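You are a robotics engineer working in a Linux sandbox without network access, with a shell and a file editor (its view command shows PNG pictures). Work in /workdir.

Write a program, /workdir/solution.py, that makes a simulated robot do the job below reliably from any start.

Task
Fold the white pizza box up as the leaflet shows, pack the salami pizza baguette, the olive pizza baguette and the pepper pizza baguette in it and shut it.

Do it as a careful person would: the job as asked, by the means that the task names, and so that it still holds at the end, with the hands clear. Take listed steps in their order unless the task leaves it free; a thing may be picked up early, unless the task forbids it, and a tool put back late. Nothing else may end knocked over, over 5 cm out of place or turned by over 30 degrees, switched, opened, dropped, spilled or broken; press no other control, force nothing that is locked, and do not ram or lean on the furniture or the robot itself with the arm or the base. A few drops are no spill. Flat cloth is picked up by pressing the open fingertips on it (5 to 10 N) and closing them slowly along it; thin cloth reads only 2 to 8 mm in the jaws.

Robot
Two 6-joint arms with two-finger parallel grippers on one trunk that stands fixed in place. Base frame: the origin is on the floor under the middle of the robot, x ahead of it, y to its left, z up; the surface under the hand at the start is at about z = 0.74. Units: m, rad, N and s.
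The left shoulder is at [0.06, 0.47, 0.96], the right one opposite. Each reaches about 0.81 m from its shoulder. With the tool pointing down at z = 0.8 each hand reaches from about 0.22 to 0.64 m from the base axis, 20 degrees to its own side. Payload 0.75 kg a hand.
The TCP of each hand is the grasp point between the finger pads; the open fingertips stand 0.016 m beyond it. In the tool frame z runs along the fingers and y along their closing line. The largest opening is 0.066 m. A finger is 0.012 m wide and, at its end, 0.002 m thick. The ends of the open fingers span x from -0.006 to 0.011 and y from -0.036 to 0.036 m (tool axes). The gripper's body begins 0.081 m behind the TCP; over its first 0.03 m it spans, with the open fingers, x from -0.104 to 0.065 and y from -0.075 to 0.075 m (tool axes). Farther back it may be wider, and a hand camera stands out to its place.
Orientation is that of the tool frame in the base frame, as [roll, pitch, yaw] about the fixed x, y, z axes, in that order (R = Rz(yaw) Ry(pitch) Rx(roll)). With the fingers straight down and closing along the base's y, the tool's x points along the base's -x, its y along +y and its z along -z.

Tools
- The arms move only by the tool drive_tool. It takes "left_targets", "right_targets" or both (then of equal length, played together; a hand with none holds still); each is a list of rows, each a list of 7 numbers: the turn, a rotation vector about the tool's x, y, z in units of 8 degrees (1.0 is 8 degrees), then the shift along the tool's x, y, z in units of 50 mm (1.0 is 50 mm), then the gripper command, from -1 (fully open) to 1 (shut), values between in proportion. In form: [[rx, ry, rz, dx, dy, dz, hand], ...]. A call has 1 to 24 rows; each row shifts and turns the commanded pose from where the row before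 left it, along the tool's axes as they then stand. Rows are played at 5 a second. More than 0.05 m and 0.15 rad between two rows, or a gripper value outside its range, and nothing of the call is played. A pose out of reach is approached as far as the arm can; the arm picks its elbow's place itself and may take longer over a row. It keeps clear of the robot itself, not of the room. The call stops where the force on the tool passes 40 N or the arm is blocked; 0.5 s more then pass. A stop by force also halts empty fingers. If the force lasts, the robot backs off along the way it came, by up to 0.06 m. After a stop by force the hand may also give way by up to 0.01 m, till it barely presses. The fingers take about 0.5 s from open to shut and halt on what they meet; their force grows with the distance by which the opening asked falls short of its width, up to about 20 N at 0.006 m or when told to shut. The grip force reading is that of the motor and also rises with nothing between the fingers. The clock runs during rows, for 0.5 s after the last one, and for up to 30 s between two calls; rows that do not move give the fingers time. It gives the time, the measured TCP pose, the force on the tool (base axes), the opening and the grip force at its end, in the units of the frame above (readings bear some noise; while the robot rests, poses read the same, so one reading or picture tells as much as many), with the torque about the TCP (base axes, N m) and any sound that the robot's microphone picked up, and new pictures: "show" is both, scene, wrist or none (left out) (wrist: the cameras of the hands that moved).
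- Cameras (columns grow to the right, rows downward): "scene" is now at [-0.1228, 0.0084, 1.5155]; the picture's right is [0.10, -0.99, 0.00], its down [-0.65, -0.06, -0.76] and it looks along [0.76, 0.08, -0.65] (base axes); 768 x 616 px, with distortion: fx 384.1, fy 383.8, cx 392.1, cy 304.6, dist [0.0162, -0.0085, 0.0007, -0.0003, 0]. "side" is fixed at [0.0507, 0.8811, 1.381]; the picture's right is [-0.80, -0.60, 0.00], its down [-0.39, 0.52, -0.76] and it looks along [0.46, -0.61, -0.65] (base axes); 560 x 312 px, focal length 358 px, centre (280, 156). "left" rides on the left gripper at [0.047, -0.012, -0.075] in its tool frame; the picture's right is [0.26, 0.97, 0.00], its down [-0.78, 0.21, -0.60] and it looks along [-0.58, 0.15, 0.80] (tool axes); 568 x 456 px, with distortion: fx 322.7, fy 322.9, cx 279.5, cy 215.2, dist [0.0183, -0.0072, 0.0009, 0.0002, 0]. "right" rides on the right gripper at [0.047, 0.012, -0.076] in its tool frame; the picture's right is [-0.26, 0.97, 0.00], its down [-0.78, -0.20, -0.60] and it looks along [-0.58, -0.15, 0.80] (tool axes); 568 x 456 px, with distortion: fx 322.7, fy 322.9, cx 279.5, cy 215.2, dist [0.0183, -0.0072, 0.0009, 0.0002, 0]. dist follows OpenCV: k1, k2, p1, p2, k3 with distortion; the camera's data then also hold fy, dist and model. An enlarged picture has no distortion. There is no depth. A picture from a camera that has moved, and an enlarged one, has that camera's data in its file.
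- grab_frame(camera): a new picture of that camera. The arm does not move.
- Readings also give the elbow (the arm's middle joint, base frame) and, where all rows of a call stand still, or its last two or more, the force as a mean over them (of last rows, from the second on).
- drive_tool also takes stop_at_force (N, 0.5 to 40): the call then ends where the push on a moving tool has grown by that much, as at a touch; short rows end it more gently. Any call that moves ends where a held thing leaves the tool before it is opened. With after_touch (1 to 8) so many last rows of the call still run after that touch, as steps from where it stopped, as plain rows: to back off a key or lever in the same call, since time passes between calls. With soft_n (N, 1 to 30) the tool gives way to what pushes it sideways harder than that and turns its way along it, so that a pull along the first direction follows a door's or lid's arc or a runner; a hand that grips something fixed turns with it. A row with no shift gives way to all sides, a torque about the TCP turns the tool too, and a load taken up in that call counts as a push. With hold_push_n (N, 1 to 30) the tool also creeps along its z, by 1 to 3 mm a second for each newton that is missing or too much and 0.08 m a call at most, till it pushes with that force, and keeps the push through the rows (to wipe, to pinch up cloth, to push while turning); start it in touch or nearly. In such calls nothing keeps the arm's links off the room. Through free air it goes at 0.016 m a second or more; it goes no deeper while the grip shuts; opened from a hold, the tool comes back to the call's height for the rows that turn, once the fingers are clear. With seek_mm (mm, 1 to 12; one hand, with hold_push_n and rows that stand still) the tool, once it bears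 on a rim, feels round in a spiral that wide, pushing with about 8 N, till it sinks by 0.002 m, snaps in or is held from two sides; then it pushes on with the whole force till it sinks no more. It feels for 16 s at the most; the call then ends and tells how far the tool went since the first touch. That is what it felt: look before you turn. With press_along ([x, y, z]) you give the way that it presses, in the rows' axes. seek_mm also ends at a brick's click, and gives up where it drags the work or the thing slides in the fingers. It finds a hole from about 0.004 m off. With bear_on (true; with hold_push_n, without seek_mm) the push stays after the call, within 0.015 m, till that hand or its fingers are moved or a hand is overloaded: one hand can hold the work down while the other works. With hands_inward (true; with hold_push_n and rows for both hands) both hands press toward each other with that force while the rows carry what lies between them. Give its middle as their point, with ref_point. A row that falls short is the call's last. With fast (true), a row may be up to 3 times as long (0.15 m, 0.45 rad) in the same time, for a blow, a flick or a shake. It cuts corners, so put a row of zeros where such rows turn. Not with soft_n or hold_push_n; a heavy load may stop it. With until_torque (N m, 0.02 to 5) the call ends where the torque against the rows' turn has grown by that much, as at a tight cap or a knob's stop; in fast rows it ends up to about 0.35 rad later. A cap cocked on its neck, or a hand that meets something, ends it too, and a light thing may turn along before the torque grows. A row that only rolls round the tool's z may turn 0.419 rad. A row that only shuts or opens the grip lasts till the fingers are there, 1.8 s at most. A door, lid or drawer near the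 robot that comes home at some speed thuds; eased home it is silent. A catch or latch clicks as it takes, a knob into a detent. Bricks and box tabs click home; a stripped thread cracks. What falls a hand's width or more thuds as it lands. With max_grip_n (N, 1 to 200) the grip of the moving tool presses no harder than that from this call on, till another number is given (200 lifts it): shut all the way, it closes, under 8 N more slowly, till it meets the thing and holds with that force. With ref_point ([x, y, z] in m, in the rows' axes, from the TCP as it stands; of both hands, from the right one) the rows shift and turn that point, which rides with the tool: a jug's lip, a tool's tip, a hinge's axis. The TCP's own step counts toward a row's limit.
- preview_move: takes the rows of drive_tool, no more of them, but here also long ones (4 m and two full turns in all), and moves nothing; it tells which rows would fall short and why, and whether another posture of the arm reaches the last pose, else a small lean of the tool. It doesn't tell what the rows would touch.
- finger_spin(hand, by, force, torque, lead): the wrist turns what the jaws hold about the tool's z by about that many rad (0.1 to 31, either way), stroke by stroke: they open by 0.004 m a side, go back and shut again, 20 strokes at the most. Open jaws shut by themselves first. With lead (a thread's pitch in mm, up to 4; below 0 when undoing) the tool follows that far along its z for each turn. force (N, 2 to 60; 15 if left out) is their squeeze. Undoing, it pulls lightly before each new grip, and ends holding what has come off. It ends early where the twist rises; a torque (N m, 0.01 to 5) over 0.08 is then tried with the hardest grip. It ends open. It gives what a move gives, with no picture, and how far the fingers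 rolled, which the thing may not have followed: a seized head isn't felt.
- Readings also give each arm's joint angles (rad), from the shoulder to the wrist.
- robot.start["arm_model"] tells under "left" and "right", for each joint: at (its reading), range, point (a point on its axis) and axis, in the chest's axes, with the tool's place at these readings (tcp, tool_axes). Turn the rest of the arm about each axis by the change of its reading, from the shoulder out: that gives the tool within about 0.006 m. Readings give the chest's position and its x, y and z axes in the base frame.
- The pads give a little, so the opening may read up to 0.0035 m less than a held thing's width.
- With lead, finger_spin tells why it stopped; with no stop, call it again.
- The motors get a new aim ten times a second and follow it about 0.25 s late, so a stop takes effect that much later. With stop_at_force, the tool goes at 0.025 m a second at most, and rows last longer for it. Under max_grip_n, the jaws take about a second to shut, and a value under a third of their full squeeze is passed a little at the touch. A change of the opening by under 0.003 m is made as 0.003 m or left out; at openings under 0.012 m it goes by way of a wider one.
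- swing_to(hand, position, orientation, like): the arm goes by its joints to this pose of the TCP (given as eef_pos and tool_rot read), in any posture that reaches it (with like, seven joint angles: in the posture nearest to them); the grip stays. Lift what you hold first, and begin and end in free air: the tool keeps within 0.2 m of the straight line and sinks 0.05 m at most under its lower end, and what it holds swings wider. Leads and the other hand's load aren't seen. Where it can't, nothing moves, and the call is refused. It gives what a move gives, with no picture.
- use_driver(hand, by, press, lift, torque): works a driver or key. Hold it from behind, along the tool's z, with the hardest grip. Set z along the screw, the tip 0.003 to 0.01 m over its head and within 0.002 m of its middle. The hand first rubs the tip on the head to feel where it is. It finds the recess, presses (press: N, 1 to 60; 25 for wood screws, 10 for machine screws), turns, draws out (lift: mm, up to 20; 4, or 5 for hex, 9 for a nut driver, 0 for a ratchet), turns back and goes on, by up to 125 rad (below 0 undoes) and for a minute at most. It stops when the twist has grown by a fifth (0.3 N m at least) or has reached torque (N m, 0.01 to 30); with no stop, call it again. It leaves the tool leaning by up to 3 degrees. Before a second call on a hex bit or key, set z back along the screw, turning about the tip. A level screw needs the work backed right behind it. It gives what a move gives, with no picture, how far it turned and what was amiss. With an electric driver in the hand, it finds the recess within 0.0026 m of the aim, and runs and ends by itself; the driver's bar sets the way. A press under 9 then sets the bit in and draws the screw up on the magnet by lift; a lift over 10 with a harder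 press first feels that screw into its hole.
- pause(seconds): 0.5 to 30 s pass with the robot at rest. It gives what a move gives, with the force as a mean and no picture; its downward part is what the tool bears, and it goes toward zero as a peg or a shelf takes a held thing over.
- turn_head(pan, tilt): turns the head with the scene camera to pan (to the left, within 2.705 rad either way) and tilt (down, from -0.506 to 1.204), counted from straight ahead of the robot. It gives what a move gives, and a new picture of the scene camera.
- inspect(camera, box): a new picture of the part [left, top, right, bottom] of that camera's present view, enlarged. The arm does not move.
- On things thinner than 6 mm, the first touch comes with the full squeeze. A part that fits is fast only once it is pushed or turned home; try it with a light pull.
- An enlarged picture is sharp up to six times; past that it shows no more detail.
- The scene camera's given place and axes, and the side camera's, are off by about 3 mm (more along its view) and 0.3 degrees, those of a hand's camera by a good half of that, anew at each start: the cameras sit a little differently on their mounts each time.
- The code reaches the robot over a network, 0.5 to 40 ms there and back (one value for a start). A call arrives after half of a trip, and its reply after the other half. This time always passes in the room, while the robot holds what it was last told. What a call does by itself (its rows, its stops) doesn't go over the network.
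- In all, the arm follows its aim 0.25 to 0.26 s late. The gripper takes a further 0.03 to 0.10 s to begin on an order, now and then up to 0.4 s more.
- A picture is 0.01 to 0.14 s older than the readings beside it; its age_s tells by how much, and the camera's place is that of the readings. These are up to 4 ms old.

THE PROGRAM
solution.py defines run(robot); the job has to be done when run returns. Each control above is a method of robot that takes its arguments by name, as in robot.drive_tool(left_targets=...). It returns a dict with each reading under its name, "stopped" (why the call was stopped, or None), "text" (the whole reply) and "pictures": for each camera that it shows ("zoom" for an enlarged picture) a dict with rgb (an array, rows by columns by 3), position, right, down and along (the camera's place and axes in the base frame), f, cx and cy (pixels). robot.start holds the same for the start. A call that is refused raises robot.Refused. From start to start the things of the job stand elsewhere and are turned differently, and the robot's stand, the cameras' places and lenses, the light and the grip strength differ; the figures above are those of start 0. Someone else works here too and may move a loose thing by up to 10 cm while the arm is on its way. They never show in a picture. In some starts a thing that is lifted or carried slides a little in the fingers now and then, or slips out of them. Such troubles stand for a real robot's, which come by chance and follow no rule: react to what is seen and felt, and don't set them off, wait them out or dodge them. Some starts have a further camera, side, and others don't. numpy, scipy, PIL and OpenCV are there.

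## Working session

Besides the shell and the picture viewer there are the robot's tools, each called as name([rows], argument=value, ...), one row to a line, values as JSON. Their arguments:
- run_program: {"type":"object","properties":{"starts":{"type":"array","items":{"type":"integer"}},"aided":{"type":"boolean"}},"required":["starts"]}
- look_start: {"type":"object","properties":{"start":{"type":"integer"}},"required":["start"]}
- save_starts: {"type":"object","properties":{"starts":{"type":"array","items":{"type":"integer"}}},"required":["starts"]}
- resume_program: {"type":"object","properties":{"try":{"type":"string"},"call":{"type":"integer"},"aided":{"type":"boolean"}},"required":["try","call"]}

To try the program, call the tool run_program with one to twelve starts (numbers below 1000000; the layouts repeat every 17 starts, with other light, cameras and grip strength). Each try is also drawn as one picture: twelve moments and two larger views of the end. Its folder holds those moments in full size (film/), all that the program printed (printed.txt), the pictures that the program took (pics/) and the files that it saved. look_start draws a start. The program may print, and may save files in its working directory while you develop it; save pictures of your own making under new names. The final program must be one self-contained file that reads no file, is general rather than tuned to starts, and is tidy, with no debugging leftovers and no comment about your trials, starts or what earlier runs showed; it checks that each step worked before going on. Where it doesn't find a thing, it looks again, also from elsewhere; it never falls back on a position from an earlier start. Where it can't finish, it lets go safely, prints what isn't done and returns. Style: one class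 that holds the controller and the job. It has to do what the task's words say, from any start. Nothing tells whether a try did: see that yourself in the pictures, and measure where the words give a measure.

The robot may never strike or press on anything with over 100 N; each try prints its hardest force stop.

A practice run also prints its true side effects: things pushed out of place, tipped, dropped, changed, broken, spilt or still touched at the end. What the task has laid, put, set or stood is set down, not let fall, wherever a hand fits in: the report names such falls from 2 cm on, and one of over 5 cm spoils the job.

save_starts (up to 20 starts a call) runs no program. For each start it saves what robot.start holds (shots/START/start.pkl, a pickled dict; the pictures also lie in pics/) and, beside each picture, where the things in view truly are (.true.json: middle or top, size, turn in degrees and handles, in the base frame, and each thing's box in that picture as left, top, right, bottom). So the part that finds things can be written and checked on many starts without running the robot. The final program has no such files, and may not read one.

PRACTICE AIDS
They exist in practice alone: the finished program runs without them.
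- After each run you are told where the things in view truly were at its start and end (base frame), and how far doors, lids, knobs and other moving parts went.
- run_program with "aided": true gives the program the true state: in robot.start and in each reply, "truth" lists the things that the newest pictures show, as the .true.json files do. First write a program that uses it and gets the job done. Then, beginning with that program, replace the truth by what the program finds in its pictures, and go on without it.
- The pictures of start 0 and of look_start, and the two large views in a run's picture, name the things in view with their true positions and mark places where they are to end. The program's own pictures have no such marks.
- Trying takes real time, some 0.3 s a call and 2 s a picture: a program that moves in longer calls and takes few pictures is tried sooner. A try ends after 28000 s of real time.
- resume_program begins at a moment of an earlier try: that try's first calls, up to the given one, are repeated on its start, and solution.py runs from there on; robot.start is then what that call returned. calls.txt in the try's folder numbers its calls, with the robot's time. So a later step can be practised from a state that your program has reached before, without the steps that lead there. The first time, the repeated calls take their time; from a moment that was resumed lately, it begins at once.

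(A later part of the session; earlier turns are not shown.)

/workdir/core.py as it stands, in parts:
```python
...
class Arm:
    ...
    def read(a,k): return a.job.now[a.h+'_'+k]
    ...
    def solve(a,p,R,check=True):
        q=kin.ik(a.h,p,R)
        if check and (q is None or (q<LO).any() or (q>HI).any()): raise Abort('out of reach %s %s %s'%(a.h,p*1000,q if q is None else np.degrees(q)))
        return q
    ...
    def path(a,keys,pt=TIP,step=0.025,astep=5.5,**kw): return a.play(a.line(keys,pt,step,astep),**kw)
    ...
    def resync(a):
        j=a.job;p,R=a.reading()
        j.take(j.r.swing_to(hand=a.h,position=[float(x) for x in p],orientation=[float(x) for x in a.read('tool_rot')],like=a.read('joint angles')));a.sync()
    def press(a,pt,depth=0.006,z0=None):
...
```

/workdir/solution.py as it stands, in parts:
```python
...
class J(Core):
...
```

View /workdir/m2.png

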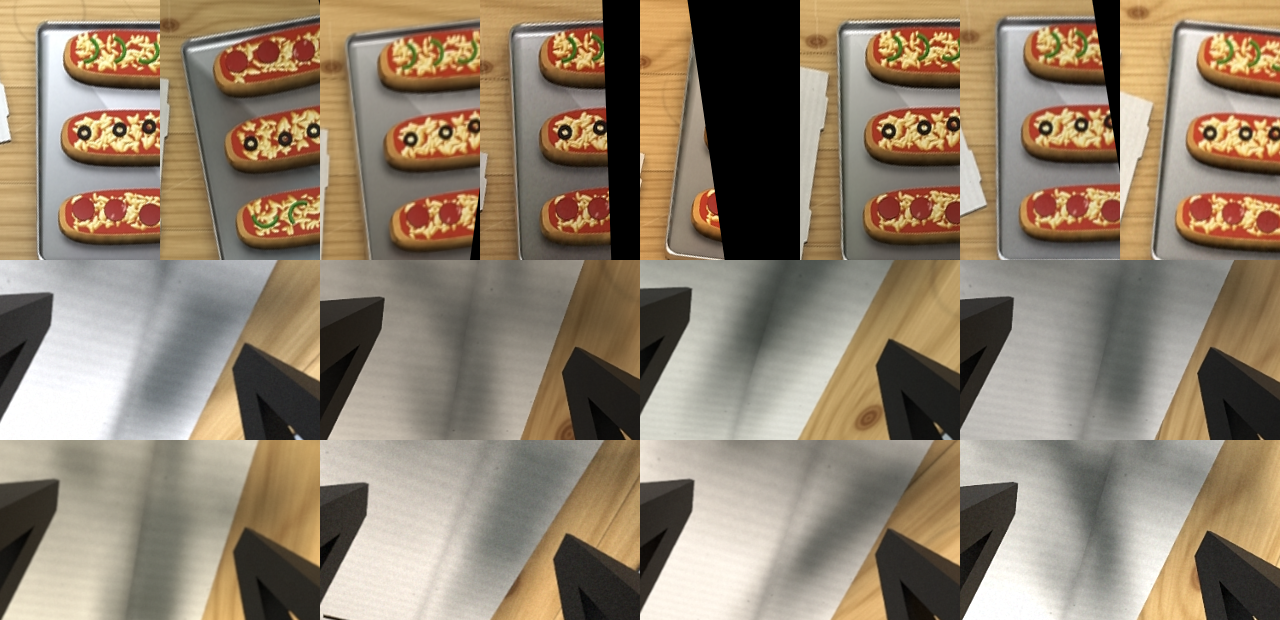

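```bash
mkdir -p /workdir/src; cd /workdir/src; cat > a_head.py <<'E'
"""Fold a pizza box as its leaflet shows, pack three baguettes in it and shut it.

One filter holds the box's place, its hinge angles and the errors of the cameras and the arms.
It is fed by fitting the card's edges to pictures. Every step is planned in the box's frame,
checked by a new look and repeated if it has missed.

Box frame: the origin is under the middle of the bottom, X points away from the robot, Y toward
the lid and Z up. A hand pose is (point between the fingertips, orientation, opening) in it.
Lengths are in metres. Angles are in degrees, except for joints and inside the filter.
"""
from itertools import product
from types import SimpleNamespace

import cv2
import numpy as np
from scipy.ndimage import gaussian_filter1d, map_coordinates
from scipy.spatial import cKDTree
from scipy.spatial.transform import Rotation


def vec(*values):
    return np.array(values, float)


def unit(v):
    return v / (np.linalg.norm(v, axis=-1, keepdims=True) + 1e-12)


def sind(angle):
    return np.sin(np.radians(angle))


def cosd(angle):
    return np.cos(np.radians(angle))


def heading(v):
    return np.degrees(np.arctan2(v[1], v[0]))


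def rotmat(v):
    return cv2.Rodrigues(np.asarray(v, float))[0]


def rotvec(matrix):
    return Rotation.from_matrix(matrix).as_rotvec()


def Rx(angle):
    return rotmat((np.radians(angle), 0, 0))


def Ry(angle):
    return rotmat((0, np.radians(angle), 0))


def Rz(angle):
    return rotmat((0, 0, np.radians(angle)))


def steps(first, last, size):
    """Even steps of at most this size, without the first value and with the last."""
    return np.linspace(first, last, int(np.ceil(abs(last - first) / size)) + 1)[1:]


def block(*spans, spacing=0.014):
    """Points on the faces of a cuboid."""
    axes = [np.r_[low, steps(low, high, spacing)] for low, high in spans]
    return np.array([p for p in product(*axes) if any(v in span for v, span in zip(p, spans))])


def mirrored(outline):
    return [(-x, y) for x, y in outline[::-1]]


def symmetric(*half):
    return list(half) + mirrored(half)


# The arms.
SHOULDER = {"left": vec(0.06, 0.47, 0.96), "right": vec(0.06, -0.47, 0.96)}
SENSE = {"left": -1, "right": 1}
UPPER_ARM, UPPER_ARM_BEND, FOREARM, HAND = 0.30585, 0.1958, 0.300, 0.1997
TOOL_AXES = np.array([[0, 0, 1], [0, 1, 0], [-1, 0, 0]], float)
JOINT_RANGE = np.radians([[-170, -100, 14, -172, 6, -172], [170, 69, 170, 172, 124, 172]])
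JOINT_EASE = np.radians([[-170, -90, 38, -150, 22, -160], [170, 64, 160, 150, 117, 160]])
PARKED = np.radians([-28, -14, 104, 0, 90, 0])
OPEN = 0.066
TIP = vec(0.002, 0, 0.016)
DOWN = np.diag([-1.0, 1, -1])
HAND_BODY = {name: np.vstack([
    block((-0.035, 0.035), (-0.075, 0.075), (-0.111, -0.081)),
    block((-0.032, 0.032), (-0.03, 0.03), (-0.22, -0.111)),
    block((-0.104, -0.06), (-0.022, 0.022), (-0.125, -0.085)),
    block((-0.07, -0.03), (-0.015, 0.015), (-0.15, -0.115)),
    block((0.035, 0.065), (sense * 0.012 - 0.013, sense * 0.012 + 0.013), (-0.095, -0.068)),
]) - TIP for name, sense in SENSE.items()}
PLATFORM_FRONT, PLATFORM_TOP = 0.16, 0.833


def arm_frames(name, q):
    """The fingertip point, the tool's axes, and the axis and origin of each joint."""
    sense, q = SENSE[name], np.degrees(q)
    turret = Rz(sense * q[0])
    elbow = SHOULDER[name] + UPPER_ARM * (turret @ Ry(q[1] + np.degrees(UPPER_ARM_BEND) - 90))[:, 0]
    forearm = turret @ Ry(q[1] + q[2] - 90)
    wrist = elbow + FOREARM * forearm[:, 0]
    rolled = forearm @ Rx(sense * q[3])
    tool = rolled @ Ry(q[4]) @ Rx(sense * q[5]) @ TOOL_AXES
    axes = [vec(0, 0, sense), turret[:, 1], turret[:, 1],
            sense * forearm[:, 0], rolled[:, 1], sense * tool[:, 2]]
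    origins = [SHOULDER[name]] * 2 + [elbow] + [wrist] * 3
    return wrist + tool @ (TIP + (0, 0, HAND)), tool, np.array(axes), np.array(origins)


def arm_joints(name, point, tool):
    """The joint angles for a fingertip point and the tool's axes; a straight arm if too far."""
    sense = SENSE[name]
    wrist = point - tool @ (TIP + (0, 0, HAND)) - SHOULDER[name]
    span = min(np.linalg.norm(wrist), UPPER_ARM + FOREARM - 1e-6)
    rise = np.arctan2(wrist[2], np.hypot(*wrist[:2]))
    upper = rise + np.arccos((UPPER_ARM**2 + span**2 - FOREARM**2) / (2 * UPPER_ARM * span))
    fore = rise - np.arccos((FOREARM**2 + span**2 - UPPER_ARM**2) / (2 * FOREARM * span))
    m = (Rz(heading(wrist)) @ rotmat((0, -fore, 0))).T @ tool @ TOOL_AXES.T
    return vec(sense * np.radians(heading(wrist)), np.pi / 2 - upper - UPPER_ARM_BEND,
               upper - fore + UPPER_ARM_BEND, sense * np.arctan2(m[1, 0], -m[2, 0]),
               np.arccos(np.clip(m[0, 0], -1, 1)), sense * np.arctan2(m[0, 1], m[0, 2]))


def joint_lag(q, way):
    """How far the soft joints stay behind their aim, by weight and by friction."""
    out = UPPER_ARM * np.sin(q[1] + UPPER_ARM_BEND) + FOREARM * np.sin(q[1] + q[2]) - 0.42
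    weight = vec(0, -0.42 - 3.6 * out, 0.15 + 1.9 * out, 0, -0.15 - 1.3 * out, 0)
    return np.radians(weight + way * vec(0.15, 0.95 + 2.1 * out, 0.45, 0.25, 0.3, 0.2))


# The blank, drawn flat. Each panel has a parent, a point on its hinge, its axis and an outline.
CARD = 0.003
SIDE = [(0.1065, -0.1045), (0.156, -0.1045), (0.156, 0.1045), (0.1065, 0.1045)]
FRONT_EAR = [(0.11, -0.164), (0.1445, -0.164), (0.1545, -0.1445), (0.1545, -0.1033), (0.11, -0.1033)]
BACK_EAR = [(0.11, 0.1033), (0.1545, 0.1033), (0.1545, 0.14), (0.1445, 0.1595), (0.11, 0.1595)]
WING = [(0.1015, 0.1625), (0.11, 0.164), (0.121, 0.172), (0.131, 0.184), (0.1433, 0.206),
        (0.1433, 0.3365), (0.1015, 0.352)]
PANELS = {
    "bottom": (None, None, None, symmetric((0.1065, -0.1065), (0.1065, 0.1065))),
    "near side": ("bottom", (-0.1065, 0), (0, 1), mirrored(SIDE)),
    "far side": ("bottom", (0.1065, 0), (0, -1), SIDE),
    "near back ear": ("near side", (0, 0.1033), (1, 0), mirrored(BACK_EAR)),
    "far back ear": ("far side", (0, 0.1033), (1, 0), BACK_EAR),
    "near front ear": ("near side", (0, -0.1033), (-1, 0), mirrored(FRONT_EAR)),
    "far front ear": ("far side", (0, -0.1033), (-1, 0), FRONT_EAR),
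    "front wall": ("bottom", (0, -0.1065), (-1, 0), symmetric((0.108, -0.1567), (0.108, -0.1065))),
    "wall top": ("front wall", (0, -0.1557), (-1, 0), symmetric((0.1035, -0.1626), (0.1035, -0.1557))),
    "inner wall": ("wall top", (0, -0.1626), (-1, 0), symmetric(
        (0.043, -0.2105), (0.045, -0.2135), (0.077, -0.2135), (0.079, -0.2105), (0.101, -0.2105),
        (0.1035, -0.1626))),
    "back wall": ("bottom", (0, 0.1065), (1, 0), symmetric((0.107, 0.1065), (0.107, 0.1559))),
    "lid": ("back wall", (0, 0.1559), (1, 0), symmetric((0.103, 0.1559), (0.103, 0.359))),
    "near wing": ("lid", (-0.1015, 0), (0, 1), mirrored(WING)),
    "far wing": ("lid", (0.1015, 0), (0, -1), WING),
    "flap": ("lid", (0, 0.3575), (1, 0), symmetric((0.0965, 0.3575), (0.086, 0.3995))),
}
NAMES = list(PANELS)
BLANK_FRONT, BLANK_BACK = -0.2135, 0.3995


def draw_blank():
    """A map of the flat blank, one cell a millimetre, that holds the number of each panel."""
    cells = np.full((700, 400), -1, np.int16)
    for number, (*_, outline) in enumerate(PANELS.values()):
        corners = np.round((np.array(outline) + (0.2, 0.25)) * 16000).astype(np.int32)
        cv2.fillPoly(cells, [corners], number, shift=4)
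    return cells


BLANK = draw_blank()


def panel_at(points):
    cell = np.clip((points[..., :2] + (0.2005, 0.2505)) * 1000, 0, (399, 699)).astype(int)
    return BLANK[cell[..., 1], cell[..., 0]]


def sample_rims():
    """Points along every panel's outline: place, outward way, panel, and whether it is cut."""
    rows = []
    for number, (*_, outline) in enumerate(PANELS.values()):
        for a, b in zip(np.array(outline), np.roll(outline, -1, 0)):
            count, along = int(np.linalg.norm(b - a) / 0.006), unit(b - a)
            rows += [(*(a + (b - a) * (k + 0.5) / count), 0, along[1], -along[0], 0, number)
                     for k in range(count)]
    rows = np.array(rows)
    point, out = rows[:, :3], rows[:, 3:6]
    return point, out, rows[:, 6].astype(int), panel_at(point + 0.0015 * out) < 0


def carried_by(hinge):
    """The panels that turn with this one."""
    return [hinge] + [n for child in NAMES if PANELS[child][0] == hinge for n in carried_by(child)]


def panel_frames(angles):
    """For hinge angles by name: how each panel is turned and shifted from the flat drawing."""
    frames = {"bottom": (np.eye(3), vec(0, 0, CARD / 2))}
    for name, (parent, pivot, axis, _) in list(PANELS.items())[1:]:
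        turn, shift = frames[parent]
        turned = turn @ rotmat(vec(*axis, 0) * np.radians(angles[name]))
        frames[name] = turned, shift + (turn - turned) @ vec(*pivot, 0)
    return frames


RIM_POINT, RIM_OUT, RIM_PANEL, RIM_CUT = sample_rims()
FACE_POINT = np.array(list(product(np.arange(-0.15, 0.16, 0.012), np.arange(-0.21, 0.4, 0.012), [0])))
FACE_POINT = FACE_POINT[panel_at(FACE_POINT) >= 0]
CARD_POINT, CARD_PANEL = np.vstack([FACE_POINT, RIM_POINT]), np.r_[panel_at(FACE_POINT), RIM_PANEL]
CARRIES = np.array([[name in carried_by(hinge) for hinge in NAMES[1:]] for name in NAMES])

# The filter's state. JITTER is the error of one picture alone, and BOX is x, y, z and yaw. An arm
# has six joint offsets, a shift of its base, and the shift and the turn of its camera's mount.
JITTER, HEAD, BOX, ANGLES = np.arange(6), np.arange(6, 12), np.arange(12, 16), np.arange(16, 30)
ARM = {"left": np.arange(30, 45), "right": np.arange(45, 60)}
HINGE = dict(zip(NAMES[1:], ANGLES))
ARM_DOUBT = np.r_[np.radians([1.3, 0.6, 0.6, 4, 2, 2.2]), 0.008, 0.004, 0.003, [0.0018] * 3, [0.002] * 3]
FIRST_DOUBT = np.r_[[1] * 6, 0.002, 0.002, 0.004, [0.004] * 3, 1, 1, 0.001, 1, [0.002] * 14,
                    ARM_DOUBT, ARM_DOUBT]


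def project(picture, camera, points):
    """The pixels of points, for a camera given as its place and axes."""
    seen = (points - camera[0]) @ camera[1]
    depth = np.maximum(seen[..., 2], 1e-3)
    x, y = seen[..., 0] / depth, seen[..., 1] / depth
    if picture.get("dist") is not None:
        k1, k2, p1, p2, k3 = picture["dist"]
        r = np.minimum(x * x + y * y, 2)
        gain = 1 + r * (k1 + r * (k2 + r * k3))
        x, y = (x * gain + 2 * p1 * x * y + p2 * (r + 2 * x * x),
                y * gain + 2 * p2 * x * y + p1 * (r + 2 * y * y))
    return np.stack([picture["cx"] + picture["f"] * x,
                     picture["cy"] + picture.get("fy", picture["f"]) * y], -1)


def sample(image, pixels, outside=0.0):
    return map_coordinates(image, [pixels[..., 1], pixels[..., 0]], order=1, cval=outside)


def disc(radius):
    return cv2.getStructuringElement(cv2.MORPH_ELLIPSE, (2 * int(radius) + 1,) * 2)


E
cat > c_see.py <<'E'
    # ---- The box as the filter has it ----

    def box_frame(self, state=None):
        place = (self.state if state is None else state)[BOX]
        return place[:3], rotmat((0, 0, place[3]))

    def angles(self, state=None):
        return dict(zip(HINGE, np.degrees((self.state if state is None else state)[ANGLES])))

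    def angle(self, hinge):
        return self.angles()[hinge]

    def to_room(self, point):
        origin, turn = self.box_frame()
        return origin + np.asarray(point) @ turn.T

    def to_box(self, point):
        origin, turn = self.box_frame()
        return (point - origin) @ turn

    def room_frames(self, state):
        """The turns and shifts of all panels, from the flat drawing to the room."""
        origin, turn = self.box_frame(state)
        turns, shifts = map(np.array, zip(*panel_frames(self.angles(state)).values()))
        return turn @ turns, origin + shifts @ turn.T

    def card_points(self, without=()):
        turns, shifts = self.room_frames(self.state)
        points = np.einsum("nij,nj->ni", turns[CARD_PANEL], CARD_POINT) + shifts[CARD_PANEL]
        return points[~np.isin(CARD_PANEL, [NAMES.index(name) for name in without])]

    def forget(self, indices, doubt):
        self.doubt[indices, :] = self.doubt[:, indices] = 0
        self.doubt[indices, indices] = np.square(doubt)

    def expect(self, angles):
        """Note where hinges should stand now; the next look searches for them."""
        for hinge, angle in angles.items():
            self.state[HINGE[hinge]] = np.radians(angle)
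        self.unseen.update(angles)

    # ---- Seeing ----

    def make_view(self, picture, arm=None):
        """A picture with its white balanced on the card, and where it shows card or the robot."""
        rgb = cv2.GaussianBlur(picture["rgb"].astype("f4"), (0, 0), 0.7) + 4
        bright = rgb[rgb[..., 2] >= np.percentile(rgb[..., 2], 94)]
        rgb /= np.median(bright, 0)
        warm = np.log(rgb[..., 0] / rgb[..., 2])
        dark = cv2.morphologyEx((rgb.max(2) < 0.36).astype("u1"), cv2.MORPH_OPEN, disc(4))
        axes = np.array([picture["right"], picture["down"], picture["along"]]).T
        view = SimpleNamespace(
            picture=picture, arm=arm, rgb=rgb, warm=warm, level=np.log(rgb[..., 2]), maps={},
            card=((warm < 0.42) & (rgb[..., 2] > 0.3)).astype("f4"),
            hidden=cv2.dilate(dark, disc(2)).astype("f4"),
            place=np.array(picture["position"]), axes=Rotation.from_matrix(axes).as_matrix())
        if arm:
            view.q = self.joints(arm)
            point, tool = arm_frames(arm.name, view.q)[:2]
            view.place, view.axes = (view.place - point) @ tool, tool.T @ view.axes
        return view

    def camera(self, view, state):
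        """The camera's true place and axes, and the twist of it that each state entry causes."""
        linear, angular = np.zeros((2, len(state), 3))
        if view.arm:
            mine = ARM[view.arm.name]
            q = view.q + state[mine[:6]] + state[JITTER]
            point, tool, joint_axes, origins = arm_frames(view.arm.name, q)
            base, mount = state[mine[6:9]], mine[9:]
            place, axes = point + base + tool @ view.place, tool @ view.axes
            for joints in (mine[:6], JITTER):
                linear[joints], angular[joints] = np.cross(origins + base, joint_axes), joint_axes
            linear[mine[6:9]], mounts = np.eye(3), [mount]
        else:
            place, axes, mounts = view.place, view.axes, [HEAD, JITTER]
        for mount in mounts:
            place, axes = place + axes @ state[mount[:3]], axes @ rotmat(state[mount[3:]])
            linear[mount[:3]] = angular[mount[3:]] = axes.T
            linear[mount[3:]] = np.cross(place, axes.T)
        return place, axes, np.hstack([linear, angular])

    def visible_edges(self, view, state):
        """The rim points at which white card should end in the picture, and the way across."""
        camera = self.camera(view, state)
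        turns, shifts = self.room_frames(state)
        point = np.einsum("nij,nj->ni", turns[RIM_PANEL], RIM_POINT) + shifts[RIM_PANEL]
        out, face = np.einsum("nij,nj->ni", turns[RIM_PANEL], RIM_OUT), turns[RIM_PANEL, :, 2]
        ray = unit(point - camera[0])
        facing, cut_facing = -(face * ray).sum(1), -(out * ray).sum(1)
        face = face * np.sign(facing)[:, None]
        point = point + face * CARD / 2
        beyond = unit(out * np.abs(facing)[:, None] - face * cut_facing[:, None])
        rays = (np.vstack([point, point + 0.006 * beyond]) - camera[0]) @ turns
        eye = np.einsum("pi,pij->pj", camera[0] - shifts, turns)[:, None]
        share = -eye[..., 2] / (rays[..., 2] + 1e-12)
        met = (panel_at(eye + share[..., None] * rays) == np.arange(len(NAMES))[:, None]) & (share > 0)
        first, behind = np.split(np.where(met, share, 9).min(0), 2)
        depth = (point - camera[0]) @ camera[1][:, 2]
        shown = (depth > 0.03) & ((1 - first) * depth < 0.005) & ((1 - behind) * depth < 0.008)
        shown &= RIM_CUT & (cut_facing > 0.2) | (behind == 9) & (np.abs(facing) > 0.12)
        point, beyond, along = point[shown], beyond[shown], np.cross(out, face)[shown]
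        pixel, ahead, past = (project(view.picture, camera, point + 1e-4 * d) for d in (0, along, beyond))
        across = unit(ahead - pixel)[:, ::-1] * (1, -1)
        across *= np.sign((across * (past - pixel)).sum(1))[:, None]
        return SimpleNamespace(point=point, pixel=pixel, across=across, panel=RIM_PANEL[shown],
                               camera=camera, turns=turns, shifts=shifts)

    def evidence(self, view, pixel, across, slack):
        """For each edge point: 1 if the picture has such an edge within the slack, below 0 if not."""
        if slack not in view.maps:
            dx, dy = (cv2.Sobel(view.level, -1, *order, scale=1 / 8) for order in ((1, 0), (0, 1)))
            size, maps = np.hypot(dx, dy), []
            grid = np.dstack(np.meshgrid(*map(np.arange, size.shape[::-1]))).astype("f4")
            inner = grid + 2.5 * np.dstack([dx, dy]) / (size[..., None] + 1e-9)
            strength = np.clip(size / 0.06 - 0.4, 0, 1) * cv2.remap(view.card, inner, None, 0)
            for way in np.arange(16) * np.pi / 8:
                aligned = -(dx * np.cos(way) + dy * np.sin(way)) > 0.88 * size
                found = cv2.dilate(strength * aligned * (1 - view.hidden), disc(slack))
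                found = cv2.GaussianBlur(found, (0, 0), 0.4 * slack)
                maps.append(np.pad(found - 0.45 * (1 - view.hidden), 1))
            view.maps[slack] = np.array(maps)
        maps = view.maps[slack]
        way = np.round(np.arctan2(across[..., 1], across[..., 0]) * 8 / np.pi).astype(int) % 16
        cell = np.clip(pixel + 1.5, 0, (maps.shape[2] - 1, maps.shape[1] - 1)).astype(int)
        return maps[way, cell[..., 1], cell[..., 0]] / 0.55

    def likeliest(self, view, states, slack, costs=0):
        edges = (self.visible_edges(view, state) for state in states)
        scores = [self.evidence(view, e.pixel, e.across, slack).sum() for e in edges]
        return states[np.argmax(np.array(scores) - costs)]

    def search_place(self, view, state, reach, swing, size):
        """Slide and turn the whole box over a grid and return the state that suits best."""
        edges = self.visible_edges(view, state)
        thin = max(1, int(size / 0.003))
        points, across = edges.point[::thin] - state[BOX[:3]], edges.across[::thin]
        grid = np.r_[-reach, steps(-reach, reach, size)]
        slides = np.array(list(product(grid, grid, [0])))
        slack = max(2, round(0.6 * size * view.picture["f"]))
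        best = -np.inf
        for yaw in np.r_[-swing, steps(-swing, swing, 220 * size)]:
            moved = state[BOX[:3]] + slides[:, None] + points @ Rz(yaw).T
            pixels = project(view.picture, edges.camera, moved)
            scores = self.evidence(view, pixels, across @ Rz(-yaw)[:2, :2].T, slack).sum(1)
            if scores.max() > best:
                best, change = scores.max(), np.r_[slides[scores.argmax()], np.radians(yaw)]
        state = state.copy()
        state[BOX] += change
        return state

    def search_angles(self, view, state, expected):
        """Swing each freshly moved hinge through its range, also with its child held level."""
        hinges = [hinge for hinge in HINGE if hinge in self.unseen]
        pairs = [(PANELS[hinge][0], hinge) for hinge in hinges[::-1] if PANELS[hinge][0] in hinges]
        for hinge, child in [(hinge, None) for hinge in hinges] + pairs * 2:
            for first, second in [(hinge, child)] + [(child, None)] * bool(child):
                size = 1.5 if "lid" in carried_by(first) and not second else 4
                options = np.radians(np.arange(-3, 125, size))
                states = np.tile(state, (len(options), 1))
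                states[:, HINGE[first]] = options
                if second:
                    states[:, HINGE[second]] += state[HINGE[first]] - options
                away = np.abs(states - expected)[:, ANGLES].sum(1)
                state = self.likeliest(view, np.vstack([state, states]), 3,
                                       np.r_[np.abs(state - expected)[ANGLES].sum(), away] * 3)
        return state

    def refine(self, view, state, prior, radii):
        """Pull the edges onto the picture's. Returns the state, its doubt and the share that fits."""
        sure = np.linalg.inv(self.doubt)
        for radius in radii:
            edges = self.visible_edges(view, state)
            offsets = np.arange(-radius - 3, radius + 3.1, 0.5)
            pixels = edges.pixel[:, None] + edges.across[:, None] * offsets[:, None]
            level, free = sample(view.level, pixels), sample(view.hidden, pixels, 1) < 0.5
            drop = (level[:, 4:-8] - level[:, 8:-4]) * (sample(view.card, pixels[:, :-12]) > 0.5)
            drop *= free[:, :-12] & free[:, 12:]
            peak = (np.minimum(drop, 0.2 + 0.2 * drop) * (1 - 0.4 * (offsets[6:-6] / radius)**2)).argmax(1)
            light = np.exp(level)
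            fall = np.maximum(light[:, :-1] - light[:, 1:], 0)**2
            fall *= np.abs(offsets[1:] - 0.25 - offsets[6 + peak, None]) < 2.5
            miss = fall @ (offsets[1:] - 0.25) / (fall.sum(1) + 1e-12)
            found = drop[np.arange(len(peak)), peak] > 0.09
            weight = found / (1 + (miss / max(0.8, radius / 3))**2)**2
            jacobian = self.edge_jacobian(view, state, edges, edges.pixel, edges.across)
            total = sure + jacobian.T @ (jacobian * weight[:, None])
            state = state + np.linalg.solve(total, jacobian.T @ (weight * miss) - sure @ (state - prior))
        fits, unhidden = found & (np.abs(miss) < 1.5), free.all(1)
        return state, np.linalg.inv(total), fits[unhidden].sum() / max(unhidden.sum(), 40)

    def edge_jacobian(self, view, state, edges, pixel, across):
        """How many pixels each edge point moves across its edge with each entry of the state."""
        place, axes, camera_twists = edges.camera
        seen = (edges.point - place) @ axes
        slope = np.c_[across, -(across * seen[:, :2]).sum(1) / seen[:, 2]]
        slope = slope @ axes.T * view.picture["f"] / seen[:, 2:]
        lever = np.c_[slope, np.cross(edges.point, slope)]
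        jacobian = -lever @ camera_twists.T
        jacobian[:, BOX[:3]] = slope
        jacobian[:, BOX[3]] = np.cross(edges.point - state[BOX[:3]], slope)[:, 2]
        for number, (_, pivot, axis, _) in list(enumerate(PANELS.values()))[1:]:
            axis = edges.turns[number] @ vec(*axis, 0)
            pivot = edges.turns[number] @ vec(*pivot, 0) + edges.shifts[number]
            moved = lever @ np.r_[np.cross(pivot, axis), axis]
            jacobian[:, ANGLES[number - 1]] = moved * CARRIES[edges.panel, number - 1]
        return jacobian

    def fit_box(self, view, reach):
        """Find the box and its hinges in a view of the scene camera. Returns whether it fits."""
        self.state[JITTER] = 0
        self.forget(JITTER, [0.0003] * 3 + [0.0002] * 3)
        self.forget(BOX[[0, 1, 3]], (0.02, 0.02, 0.1))
        self.forget(ANGLES, [0.2 if hinge in self.unseen else 0.04 for hinge in HINGE])
        state = self.state
        if reach > 0.03:
            state = self.search_place(view, state, reach, 36, max(0.008, reach / 24))
        state = self.search_place(view, state, 0.021, 6, 0.003)
        state = self.search_angles(view, state, self.state)
        state, doubt, share = self.refine(view, state, state, (6, 4, 3, 2, 2))
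        if share > 0.55:
            self.state, self.doubt = state, doubt
        return share > 0.55

    def fit_hand(self, view):
        """Learn an arm's errors from how its camera sees the box. Returns whether it fits."""
        self.state[JITTER] = 0
        self.forget(JITTER, np.radians([0.06, 0.08, 0.08, 0.25, 0.25, 0.25]))
        spread = np.linalg.cholesky(self.doubt + 1e-14 * np.eye(len(self.state)))
        state = self.state
        for count, scale, slack in ((300, 1, 14), (100, 0.4, 8)):
            guesses = state + scale * self.random.standard_normal((count, len(state))) @ spread.T
            state = self.likeliest(view, np.vstack([state, guesses]), slack)
        state, doubt, share = self.refine(view, state, self.state, (18, 12, 8, 5, 3, 2, 2))
        if share > 0.7:
            self.state, self.doubt = state, doubt
        return share > 0.7

    def from_above(self, view, image, xs, ys, height):
        """An image of the view redrawn on a level grid: rows follow x and columns y."""
        points = np.stack(np.meshgrid(xs, ys, [self.state[BOX[2]] + height], indexing="ij"), -1)
        pixels = project(view.picture, self.camera(view, self.state), points[:, :, 0])
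        return cv2.remap(image, pixels.astype("f4"), None, cv2.INTER_LINEAR)

E
cat > /tmp/v.py <<'E'
import sys;sys.path.insert(0,'/workdir')
import pickle,glob,time
exec(open('/workdir/src/a_head.py').read()+'class J:\n'+open('/workdir/src/c_see.py').read())
np.set_printoptions(precision=1,suppress=True,linewidth=190)
def joints(s,arm): 
    r=s.now;R=Rotation.from_euler('xyz',r[arm.name+'_tool_rot']).as_matrix();return arm_joints(arm.name,np.array(r[arm.name+'_eef_pos'])+R@TIP,R)
J.joints=joints
_r=J.refine
def refine(s,*a):
    o=_r(s,*a);s.share=o[2];return o
J.refine=refine
def tip(s,v,x):
    m=ARM[v.arm.name];return arm_frames(v.arm.name,v.q+x[m[:6]]+x[JITTER])[0]+x[m[6:9]]
for f in sorted(glob.glob('/workdir/runs/061*/cal.pkl')):
    T,c,B,out,am=pickle.load(open(f,'rb'));d={o[0]:o for o in out}
    s=J();s.state=np.zeros(60);s.state[BOX]=(.48,.2,.74,0);s.doubt=np.diag(FIRST_DOUBT**2);s.unseen=set();s.random=np.random.default_rng(0)
    t=time.time();ok=s.fit_box(s.make_view(d['zoom'][3]),0.2);print(f.split('/')[-2],ok,'%.2f'%s.share,(s.state[BOX[:3]]-c)*1000,'%.1f'%(np.degrees(s.state[15])-heading(B[:,0])),'t %.1f'%(time.time()-t),end=' | ')
    for tag,h,r,pic in out:
        if h:
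            s.now=r;v=s.make_view(pic,SimpleNamespace(name=h));s.state[JITTER]=0;p=tip(s,v,s.state);t=time.time();ok=s.fit_hand(v)
            print(tag,'%.2f'%s.share,'%.1f'%(np.linalg.norm(tip(s,v,s.state)-p)*1000),end='; ')
    print('t %.1f'%(time.time()-t),(s.state[BOX[:3]]-c)*1000,np.degrees(s.state[30:36]),'mount',s.state[39:42]*1000,np.sqrt(np.diag(s.doubt))[39:42]*1000,np.sqrt(np.diag(s.doubt))[54:57]*1000)
E
export OMP_NUM_THREADS=1; python3 /tmp/v.py | sed 's/  */ /g'
```

```text
061_start1 True 0.99 [ 4.2 3.4 -0.4] -0.2 t 1.8 | L0 1.00 6.8; L1 0.95 1.2; L2 0.99 1.2; L3 0.99 0.8; L4 0.96 0.7; L5 0.96 1.2; L6 1.00 0.4; L7 1.00 0.3; L8 0.93 1.2; R0 0.98 10.1; R2 0.90 2.2; t 1.6 [ 4.9 0.5 -0.3] [-0.1 0.1 -0.2 0.7 -1.6 -0.2] mount [ 1.1 1.3 -0.3] [0.5 0.6 0.7] [1.7 1.6 1.7]
061_start10 True 0.99 [-0.2 2.5 -0.3] 0.1 t 1.5 | L0 1.00 2.9; L1 1.00 0.7; L2 0.99 1.0; L3 0.99 1.4; L5 0.97 1.7; L6 1.00 0.6; L7 0.98 0.8; L8 0.97 1.3; R0 0.96 9.3; R1 0.73 4.8; R2 0.96 0.7; t 1.4 [ 1.4 3.5 -0.4] [ 1.3 0.2 -0.4 -4.4 -1.9 -1.1] mount [-1.9 0.1 -0.2] [0.5 0.6 0.7] [1.6 1.6 1.5]
061_start12 True 0.99 [-3.3 0.9 0.1] 0.1 t 1.8 | L0 1.00 6.7; L1 0.97 0.5; L2 0.97 0.4; L3 1.00 0.3; L4 0.96 0.9; L6 0.97 1.5; L7 0.98 0.7; L8 0.95 0.4; R0 0.98 10.6; R1 0.71 12.7; R4 0.95 1.2; t 1.4 [-1.9 1.5 -0.2] [-0.2 0.1 0.2 -0.1 2.4 2.6] mount [0.3 1.2 1.8] [0.7 0.7 0.9] [1.3 1.5 1.3]
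061_start14 True 0.99 [ 4.1 4.9 -0.3] -0.3 t 1.6 | L0 1.00 3.4; L1 0.99 1.5; L2 0.97 0.8; L3 0.99 1.3; L4 0.95 1.6; L5 0.96 1.5; L6 1.00 0.2; L7 1.00 2.1; L8 0.94 2.4; R0 0.98 9.4; R1 0.73 3.6; R2 0.96 1.2; R3 0.91 0.8; R4 0.94 0.7; t 1.4 [ 5.6 3.1 -0.2] [ 0.1 -0. -0. -0.1 -1.4 -2.3] mount [ 0.2 -0.1 1.7] [0.5 0.7 0.7] [1.3 1.5 1.2]
061_start20 True 0.99 [-2.7 0.4 -0.1] 0.1 t 1.4 | L0 1.00 6.1; L1 0.99 2.8; L2 0.98 1.9; L3 1.00 0.8; L4 0.96 2.0; L5 0.95 2.4; L6 0.98 0.9; L7 1.00 1.6; L8 0.95 1.9; R0 0.97 11.3; R1 0.75 4.9; R2 0.97 0.4; R3 0.93 0.6; R4 0.94 0.6; t 1.3 [-1.6 1.5 -0.4] [ 2.2 0.4 0. -7.2 -0. -1. ] mount [ 0.2 0.6 -2.8] [0.5 0.6 0.7] [1.5 1.5 1.4]
061_start21 True 0.99 [ 2.7 -0.3 -0.1] -0.3 t 1.3 | L0 0.99 3.0; L1 0.94 2.3; L2 0.99 1.2; L3 0.99 0.8; L4 0.95 1.2; L5 0.98 1.2; L6 1.00 0.4; L7 0.98 1.8; L8 0.97 1.9; R0 0.98 13.4; R1 0.81 2.4; R2 0.94 0.2; R3 0.56 0.0; R4 0.94 0.2; t 1.2 [ 3.1 -0.3 -0. ] [-1.8 -0.1 0. 5.4 1.1 2.1] mount [ 1.4 -2. 2. ] [0.6 0.6 0.7] [1.4 1.6 1.4]
061_start6 True 0.99 [ 3. 3. -0.] -0.3 t 1.3 | L0 0.99 4.8; L1 0.95 1.4; L2 0.99 1.1; L3 0.99 0.5; L4 0.96 1.5; L5 0.97 1.0; L6 1.00 0.3; L7 0.98 1.2; L8 0.95 0.9; R0 0.98 6.4; R1 0.79 3.8; R2 0.93 2.7; R3 0.90 1.5; R4 0.80 0.9; t 1.2 [ 3.7 0.1 -0. ] [-0.7 -0.3 0.2 3.2 -2.1 -0.5] mount [ 0.6 -0.5 0.6] [0.5 0.7 0.7] [1.1 1.5 1.2]
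061_start7 True 0.99 [-3.3 -1. -0. ] 0.5 t 1.1 | L0 1.00 4.1; L1 0.95 0.9; L2 0.97 0.6; L3 0.99 0.6; L5 0.92 2.3; L6 1.00 0.9; L7 0.98 1.2; L8 0.92 0.6; R0 0.97 7.8; R1 0.77 2.4; R2 0.85 0.3; R4 0.74 1.1; t 1.4 [-2. -1.9 -0. ] [-0.1 0. 0.1 -0.3 0.6 3.1] mount [-0.2 -0.9 -1.1] [0.5 0.6 0.7] [1.6 1.4 1.4]
```

```bash
cd /workdir
for r in 050 051 052; do echo $r; grep -v text runs/${r}_start2/log.txt | sed 's/  */ /g; s/ y+ \[[^]]*\]//; s/ gf [0-9.]*//; s/LS 89 //; s/RS 89 //; s/LF 90 //; s/[LR]B 89 //g; s/FW 89 WT 89 IW 90//' | cut -c1-150 | head -16; done
cat >> src/c_see.py <<'E'
    def measure_table(self, view):
        """Find the table's near edge, and how far the table is free past both ends of the blank."""
        xs, ys = np.arange(0.2, 0.7, 0.002), self.state[BOX[1]] + np.arange(-0.5, 0.7, 0.002)
        red, green, blue = self.from_above(view, view.rgb, xs, ys, 0).transpose(2, 0, 1) + 1e-3
        wood = (red > 1.5 * blue) & (red < 1.65 * green) & (red > 0.35)
        cells = np.stack(np.meshgrid(xs, ys, [0], indexing="ij"), -1)[:, :, 0]
        blank = cv2.dilate((panel_at(self.to_box(cells)) >= 0).astype("u1"), disc(6)) > 0
        rise = gaussian_filter1d(np.log(red), 1, 0, order=1)
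        rise = (np.minimum(rise, 0.1) * (np.roll(wood, -4, 0) & ~blank)).sum(1) / (~blank).sum(1)
        rise[xs > self.state[BOX[0]] - 0.05] = 0
        peaks = (rise > 0.5 * rise.max()) & (rise >= np.roll(rise, 1)) & (rise >= np.roll(rise, -1))
        self.edge = xs[peaks][-1]
        taken = ~(wood | blank) & (xs[:, None] > self.edge + 0.012) & (xs[:, None] < self.edge + 0.28)
        blocked, middle = taken.sum(0) > 8, self.to_room((0, 0.1, 0))[1]
        self.free = (max(ys[blocked & (ys < middle)], default=ys[0]),
                     min(ys[blocked & (ys > middle)], default=ys[-1]))

E
cat > /tmp/v2.py <<'E'
exec(open('/tmp/v.py').read().split('for f in sorted')[0])
for i in range(17):
    st=pickle.load(open('/workdir/shots/%d/start.pkl'%i,'rb'))
    s=J();s.state=np.zeros(60);s.state[BOX]=(.48,.2,.74,0);s.doubt=np.diag(FIRST_DOUBT**2);s.unseen=set();s.random=np.random.default_rng(0)
    v=s.make_view(st['pictures']['scene']);ok=s.fit_box(v,0.25);s.measure_table(v);y=s.state[13]
    print(i,ok,'%.2f'%s.share,s.state[BOX[:2]]*1000,'%.0f'%np.degrees(s.state[15]),'edge %.3f free %.3f %.3f len %.3f'%(s.edge,*s.free,s.free[1]-s.free[0]))
for f in sorted(glob.glob('/workdir/runs/061*/cal.pkl')):
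    T,c,B,out,am=pickle.load(open(f,'rb'));d={o[0]:o for o in out}
    s=J();s.state=np.zeros(60);s.state[BOX]=(.48,.2,.74,0);s.doubt=np.diag(FIRST_DOUBT**2);s.unseen=set()
    v=s.make_view(d['zoom'][3]);ok=s.fit_box(v,0.25);s.measure_table(v)
    print(f[18:26],ok,'%.2f'%s.share,s.state[BOX[:2]]*1000,'edge %.3f free %.3f %.3f len %.3f'%(s.edge,*s.free,s.free[1]-s.free[0]))
E
export OMP_NUM_THREADS=1; python3 /tmp/v2.py | sed 's/  */ /g'
```

```text
050
resume (0.06000000000001421, '/workdir/runs/049_start2/state_471.7_0.4594_0.0917.pkl')
rolled | t 480 y- [-95. -42.3 74.1] w 2.2 e [ -4.8 -2.3 -13.9] F [-6.9 -8.3 0.3] | box 1 -1 31 y3 t11 LB 80 FW 89 WT 82 IW 97 BW -1
under | t 482 y- [-37. 349.3 39.1] w 44.9 e [3.1 0.1 1.3] F [ 6.4 3.8 -3.2] | box 1 1 31 y4 t11 LB 80 FW 89 WT 82 IW 97 BW -1 LID -1 RW 1
down | t 485 y- [-103.7 -38.7 26.9] w 2.2 e [ 1.7 1.3 -1.1] F [ 0.7 -5.4 13.7] | box -2 4 9 y4 t3 LB 80 FW 89 WT 82 IW 97 LID 1 RW 1
up | t 488 y- [-41.8 323.9 159. ] w 45.2 e [-1.7 2.9 -2.6] F [ 7. 4.1 -5.3] | box -1 5 10 y3 t3 LB 80 FW 89 WT 82 IW 97 BW 13 LID 12 RW 1 FL 1
pinched | t 490 y- [-41.5 345.8 124.8] w 2.1 e [-1.5 0.5 -2. ] F [-6.1 -4.8 2.5] | box -2 5 10 y3 t3 LB 80 FW 89 WT 82 IW 97 BW 13 LID 12 RW 1 FL 8
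up | t 493 y- [-37.9 111.9 273.6] w 2.0 e [2.1 6.5 3.1] F [-9.5 5.6 -5.8] | box 0 4 12 y2 t4 LB 87 FW 89 WT 82 IW 97 BW 61 LID 31 RW 1 FL -4
held | t 514 y- [-36.8 110. 274.3] w 2.0 e [3.2 4.6 3.7] F [-1.9 -0.1 -1.8] | box 1 5 11 y2 t4 LB 88 FW 89 WT 82 IW 97 BW 66 LID 27 RW 1 FL -4
back | t 516 y- [-39.7 282.1 210.3] w 2.0 e [0.3 3.4 2.1] F [2. 1.2 4.2] | box 0 6 10 y3 t3 LB 88 FW 89 WT 82 IW 97 BW 31 LID 18 RW 1 FL -1
let go | t 518 y- [-40.6 295.4 251.4] w 40.0 e [-0.7 5.6 0.3] F [-1. -1.7 -5.6] | box -1 6 10 y3 t3 LB 88 FW 89 WT 82 IW 97 BW 25 LID 11
== lidup done at 518.1
051
resume (0.06000000000001421, '/workdir/runs/049_start2/state_471.7_0.4594_0.0917.pkl')
rolled | t 481 y- [-92.9 -41.4 77.9] w 2.4 e [ -2.9 -1.4 -10. ] F [-9.4 -8.4 1.6] | box 3 -0 35 y3 t11 LB 80 FW 89 WT 82 IW 97 BW -2 LID -1
under | t 483 y- [-38.3 349.4 39.2] w 44.9 e [1.7 0.2 1.5] F [3.1 2.5 2.1] | box 3 2 36 y4 t11 LB 80 FW 89 WT 82 IW 97 BW -2 LID -1 RW 1
anchor | t 494 y- [-31.2 -22.7 35.4] w 6.3 e [-3.8 9.1 25.4] F [11. 22.6 22.8] | box 79 -19 29 y-10 t15 LB 80 FW 90 WT 82 IW 97 BW 4 LW 2
up | t 496 y- [-31.7 323.9 161.6] w 44.9 e [-0. 1.7 -0.7] F [ 6. 2.7 -4.6] | box 79 -22 28 y-10 t14 LB 80 FW 90 WT 82 IW 97 BW 4 LW 2
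pinched | t 498 y- [-32.2 349.7 126.8] w 0.0 e [-0.4 2.4 -0. ] F [-5.5 -4.9 2.9] | box 79 -24 25 y-10 t13 LB 80 FW 90 WT 82 IW 97 BW 4 LW 2
up | t 505 y- [-35.1 16. 264.1] w 0.0 e [ 4.9 1.4 13.7] F [-5.5 10.7 -3.3] | box 79 -28 23 y-10 t12 LB 80 RB 80 FW 90 WT 82 IW 97 BW 3 LW 2
up | t 506 y- [-33.9 -15. 252.8] w 0.0 e [ 6.1 0.3 14.3] F [-5.9 14.2 -4.1] | box 79 -28 23 y-10 t12 LB 80 RB 80 FW 90 WT 82 IW 97 BW 3 LW 2
held | t 526 y- [-34. -16.6 252.7] w 0.0 e [ 6. -1.3 14.3] F [-2.1 4.6 -0.2] | box 77 -35 18 y-12 t9 LB 80 RB 80 FW 90 WT 82 IW 97 BW 2 LW 2
back | t 530 y- [-36.2 215.1 255.5] w 0.0 e [3.8 1.8 9.8] F [ 6.5 -2.7 2.5] | box 77 -36 17 y-12 t9 LB 80 RB 80 FW 90 WT 82 IW 97 BW 2 LW 2
let go | t 533 y- [-50.8 213.7 296. ] w 40.0 e [4. 6.3 8.3] F [ 0.5 -0.5 -6. ] | box 77 -36 17 y-12 t8 LB 80 RB 80 FW 90 WT 82 IW 97 BW 2 LW 2
== lidup done at 532.9
ABORT out of reach left [477.7 550.5 751.5] [-31.4 79.5 51.8 58. 118.5 -49.7]
052
resume (0.06000000000001421, '/workdir/runs/049_start2/state_471.7_0.4594_0.0917.pkl')
rolled | t 481 y- [-93.4 -42.5 75.7] w 2.2 e [ -3.3 -2.5 -12.2] F [-8. -8.4 0.2] | box 3 -1 33 y3 t11 LB 80 FW 89 WT 82 IW 97 BW -2 LID -1
under | t 483 y- [-37.2 351.8 39.3] w 44.9 e [2.8 2.6 1.6] F [2.9 3. 2.9] | box 4 -1 35 y4 t11 LB 80 FW 89 WT 82 IW 97 BW -2 LID -1 RW 1
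off | t 487 y- [-94.1 -51.6 94.9] w 30.4 e [ -2.8 -1.5 -12.8] F [ 5.6 9.6 -4.8] | box -1 -4 1 y4 t0 LB 80 FW 90 WT 82 IW 97 BW 1 LID 2 RW 1
anchor | t 494 y- [-32.9 -27.2 10.4] w 0.0 e [-2.9 2.8 0.4] F [ 1.5 8.1 18.5] | box 3 4 2 y4 t0 LB 80 FW 90 WT 85 IW 94 BW 1 LID 2
up | t 496 y- [-30.8 325.9 162. ] w 45.2 e [ 0.7 3.8 -0.5] F [ 5.7 4.6 -4.8] | box 2 4 5 y5 t2 LF 91 LB 80 FW 90 WT 86 IW 93 BW 13 LID 12 FL 1
pinched | t 498 y- [-31.4 348.7 128.5] w 2.1 e [0.3 2.1 0.8] F [-5.3 -5.8 1.9] | box 3 4 6 y4 t2 LF 91 LB 80 FW 90 WT 87 IW 93 BW 13 LID 12 FL 8
up | t 505 y- [-30.1 18.5 262.3] w 2.0 e [ 9.9 4.9 12.4] F [-3.8 13.3 -6. ] | box 2 6 9 y6 t4 LB 88 FW 89 WT 87 IW 92 BW 75 LID 38 FL -3
up | t 506 y- [-28. -12.3 250.7] w 2.0 e [11.9 3.8 12.8] F [-3.8 16.5 -6.3] | box 2 6 9 y6 t4 FW 89 WT 87 IW 92 BW 87 LID 33 FL -1
held | t 527 y- [-28.7 -13.1 249. ] w 2.0 e [11.3 3.1 11. ] F [ 2.5 4.8 -2.1] | box 4 5 8 y6 t3 LB 90 FW 89 WT 88 IW 92 BW 89 LID 31 FL -1
back | t 530 y- [-35.6 215.7 255.2] w 2.1 e [4.4 3.4 9.1] F [ 7. -3. 1.9] | box 4 4 6 y6 t2 LB 90 FW 89 WT 88 IW 92 BW 46 LID 21
let go | t 533 y- [-50.1 214.7 296.2] w 40.0 e [4.6 7.4 8.6] F [-0.3 -0.7 -5.9] | box 4 4 5 y6 t2 LB 90 RB 90 FW 89 WT 88 IW 92 BW 41 LID 20
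== lidup done at 532.9
pinched | t 542 y- [-126.4 221.5 175.3] w 2.1 e [ 2.1 -0. -0.2] F [ 1.4 -0.3 0.5] | box -1 -1 2 y6 t0 LB 90 FW 89 WT 88 IW 92 BW 40 LID 19
spun | t 545 y- [-118.5 203.9 183.7] w 2.2 e [-0.5 0.1 -1.7] F [-8.9 4. 0.5] | box -1 -1 1 y6 t0 LB 90 FW 89 WT 88 IW 92 BW 40 LID 21 LW 47
spun | t 548 y- [-96.7 196.7 187.2] w 2.1 e [-1. -2.7 -0.6] F [-8.6 2.3 -1.9] | box 1 -2 1 y5 t0 LB 90 FW 89 WT 88 IW 92 BW 41 LID 22 LW 98 FL -8
0 True 0.95 [509.7 235.7] 8 edge 0.344 free 0.004 0.700 len 0.696
1 True 0.64 [502.6 322.6] 11 edge 0.300 free 0.179 0.467 len 0.288
2 True 0.99 [465.1 284. ] -2 edge 0.296 free 0.016 0.700 len 0.684
3 True 0.93 [459. 182.4] -13 edge 0.294 free -0.020 0.620 len 0.640
4 True 0.90 [510.1 223.7] -8 edge 0.284 free 0.322 0.324 len 0.002
5 True 0.70 [469.2 235.1] -10 edge 0.290 free 0.037 0.357 len 0.320
6 True 0.89 [466.1 231.3] 19 edge 0.298 free 0.027 0.439 len 0.412
7 True 0.70 [517.2 277.9] -16 edge 0.340 free 0.086 0.480 len 0.394
8 True 0.97 [480.2 240.2] 12 edge 0.302 free 0.028 0.704 len 0.676
9 True 0.95 [445.2 225.6] 12 edge 0.292 free 0.016 0.424 len 0.408
10 True 0.96 [467.8 334.3] -4 edge 0.294 free 0.102 0.798 len 0.696
11 True 0.98 [462.2 219.5] -2 edge 0.294 free -0.018 0.698 len 0.716
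12 True 0.90 [450. 37.] -3 edge 0.292 free -0.171 0.501 len 0.672
13 True 0.96 [517.4 273.3] 13 edge 0.352 free 0.041 0.747 len 0.706
14 True 0.94 [453.8 136.2] -8 edge 0.300 free -0.060 0.600 len 0.660
15 True 0.94 [496.3 266.1] -2 edge 0.292 free 0.032 0.746 len 0.714
16 True 0.99 [446. 169.] -2 edge 0.296 free -0.057 0.647 len 0.704
start1/c True 0.99 [503.3 321.6] edge 0.300 free 0.072 0.802 len 0.730
start10/ True 0.99 [466. 333.3] edge 0.294 free 0.099 0.799 len 0.700
start12/ True 0.99 [448.8 35. ] edge 0.290 free -0.207 0.499 len 0.706
start14/ True 0.99 [451.1 135.9] edge 0.298 free -0.114 0.602 len 0.716
start20/ True 0.99 [456.4 186.4] edge 0.292 free -0.064 0.632 len 0.696
start21/ True 0.99 [507.7 223.8] edge 0.296 free -0.010 0.694 len 0.704
start6/c True 0.99 [465.3 230. ] edge 0.296 free -0.010 0.700 len 0.710
start7/c True 0.99 [518.7 277. ] edge 0.340 free 0.049 0.747 len 0.698
```

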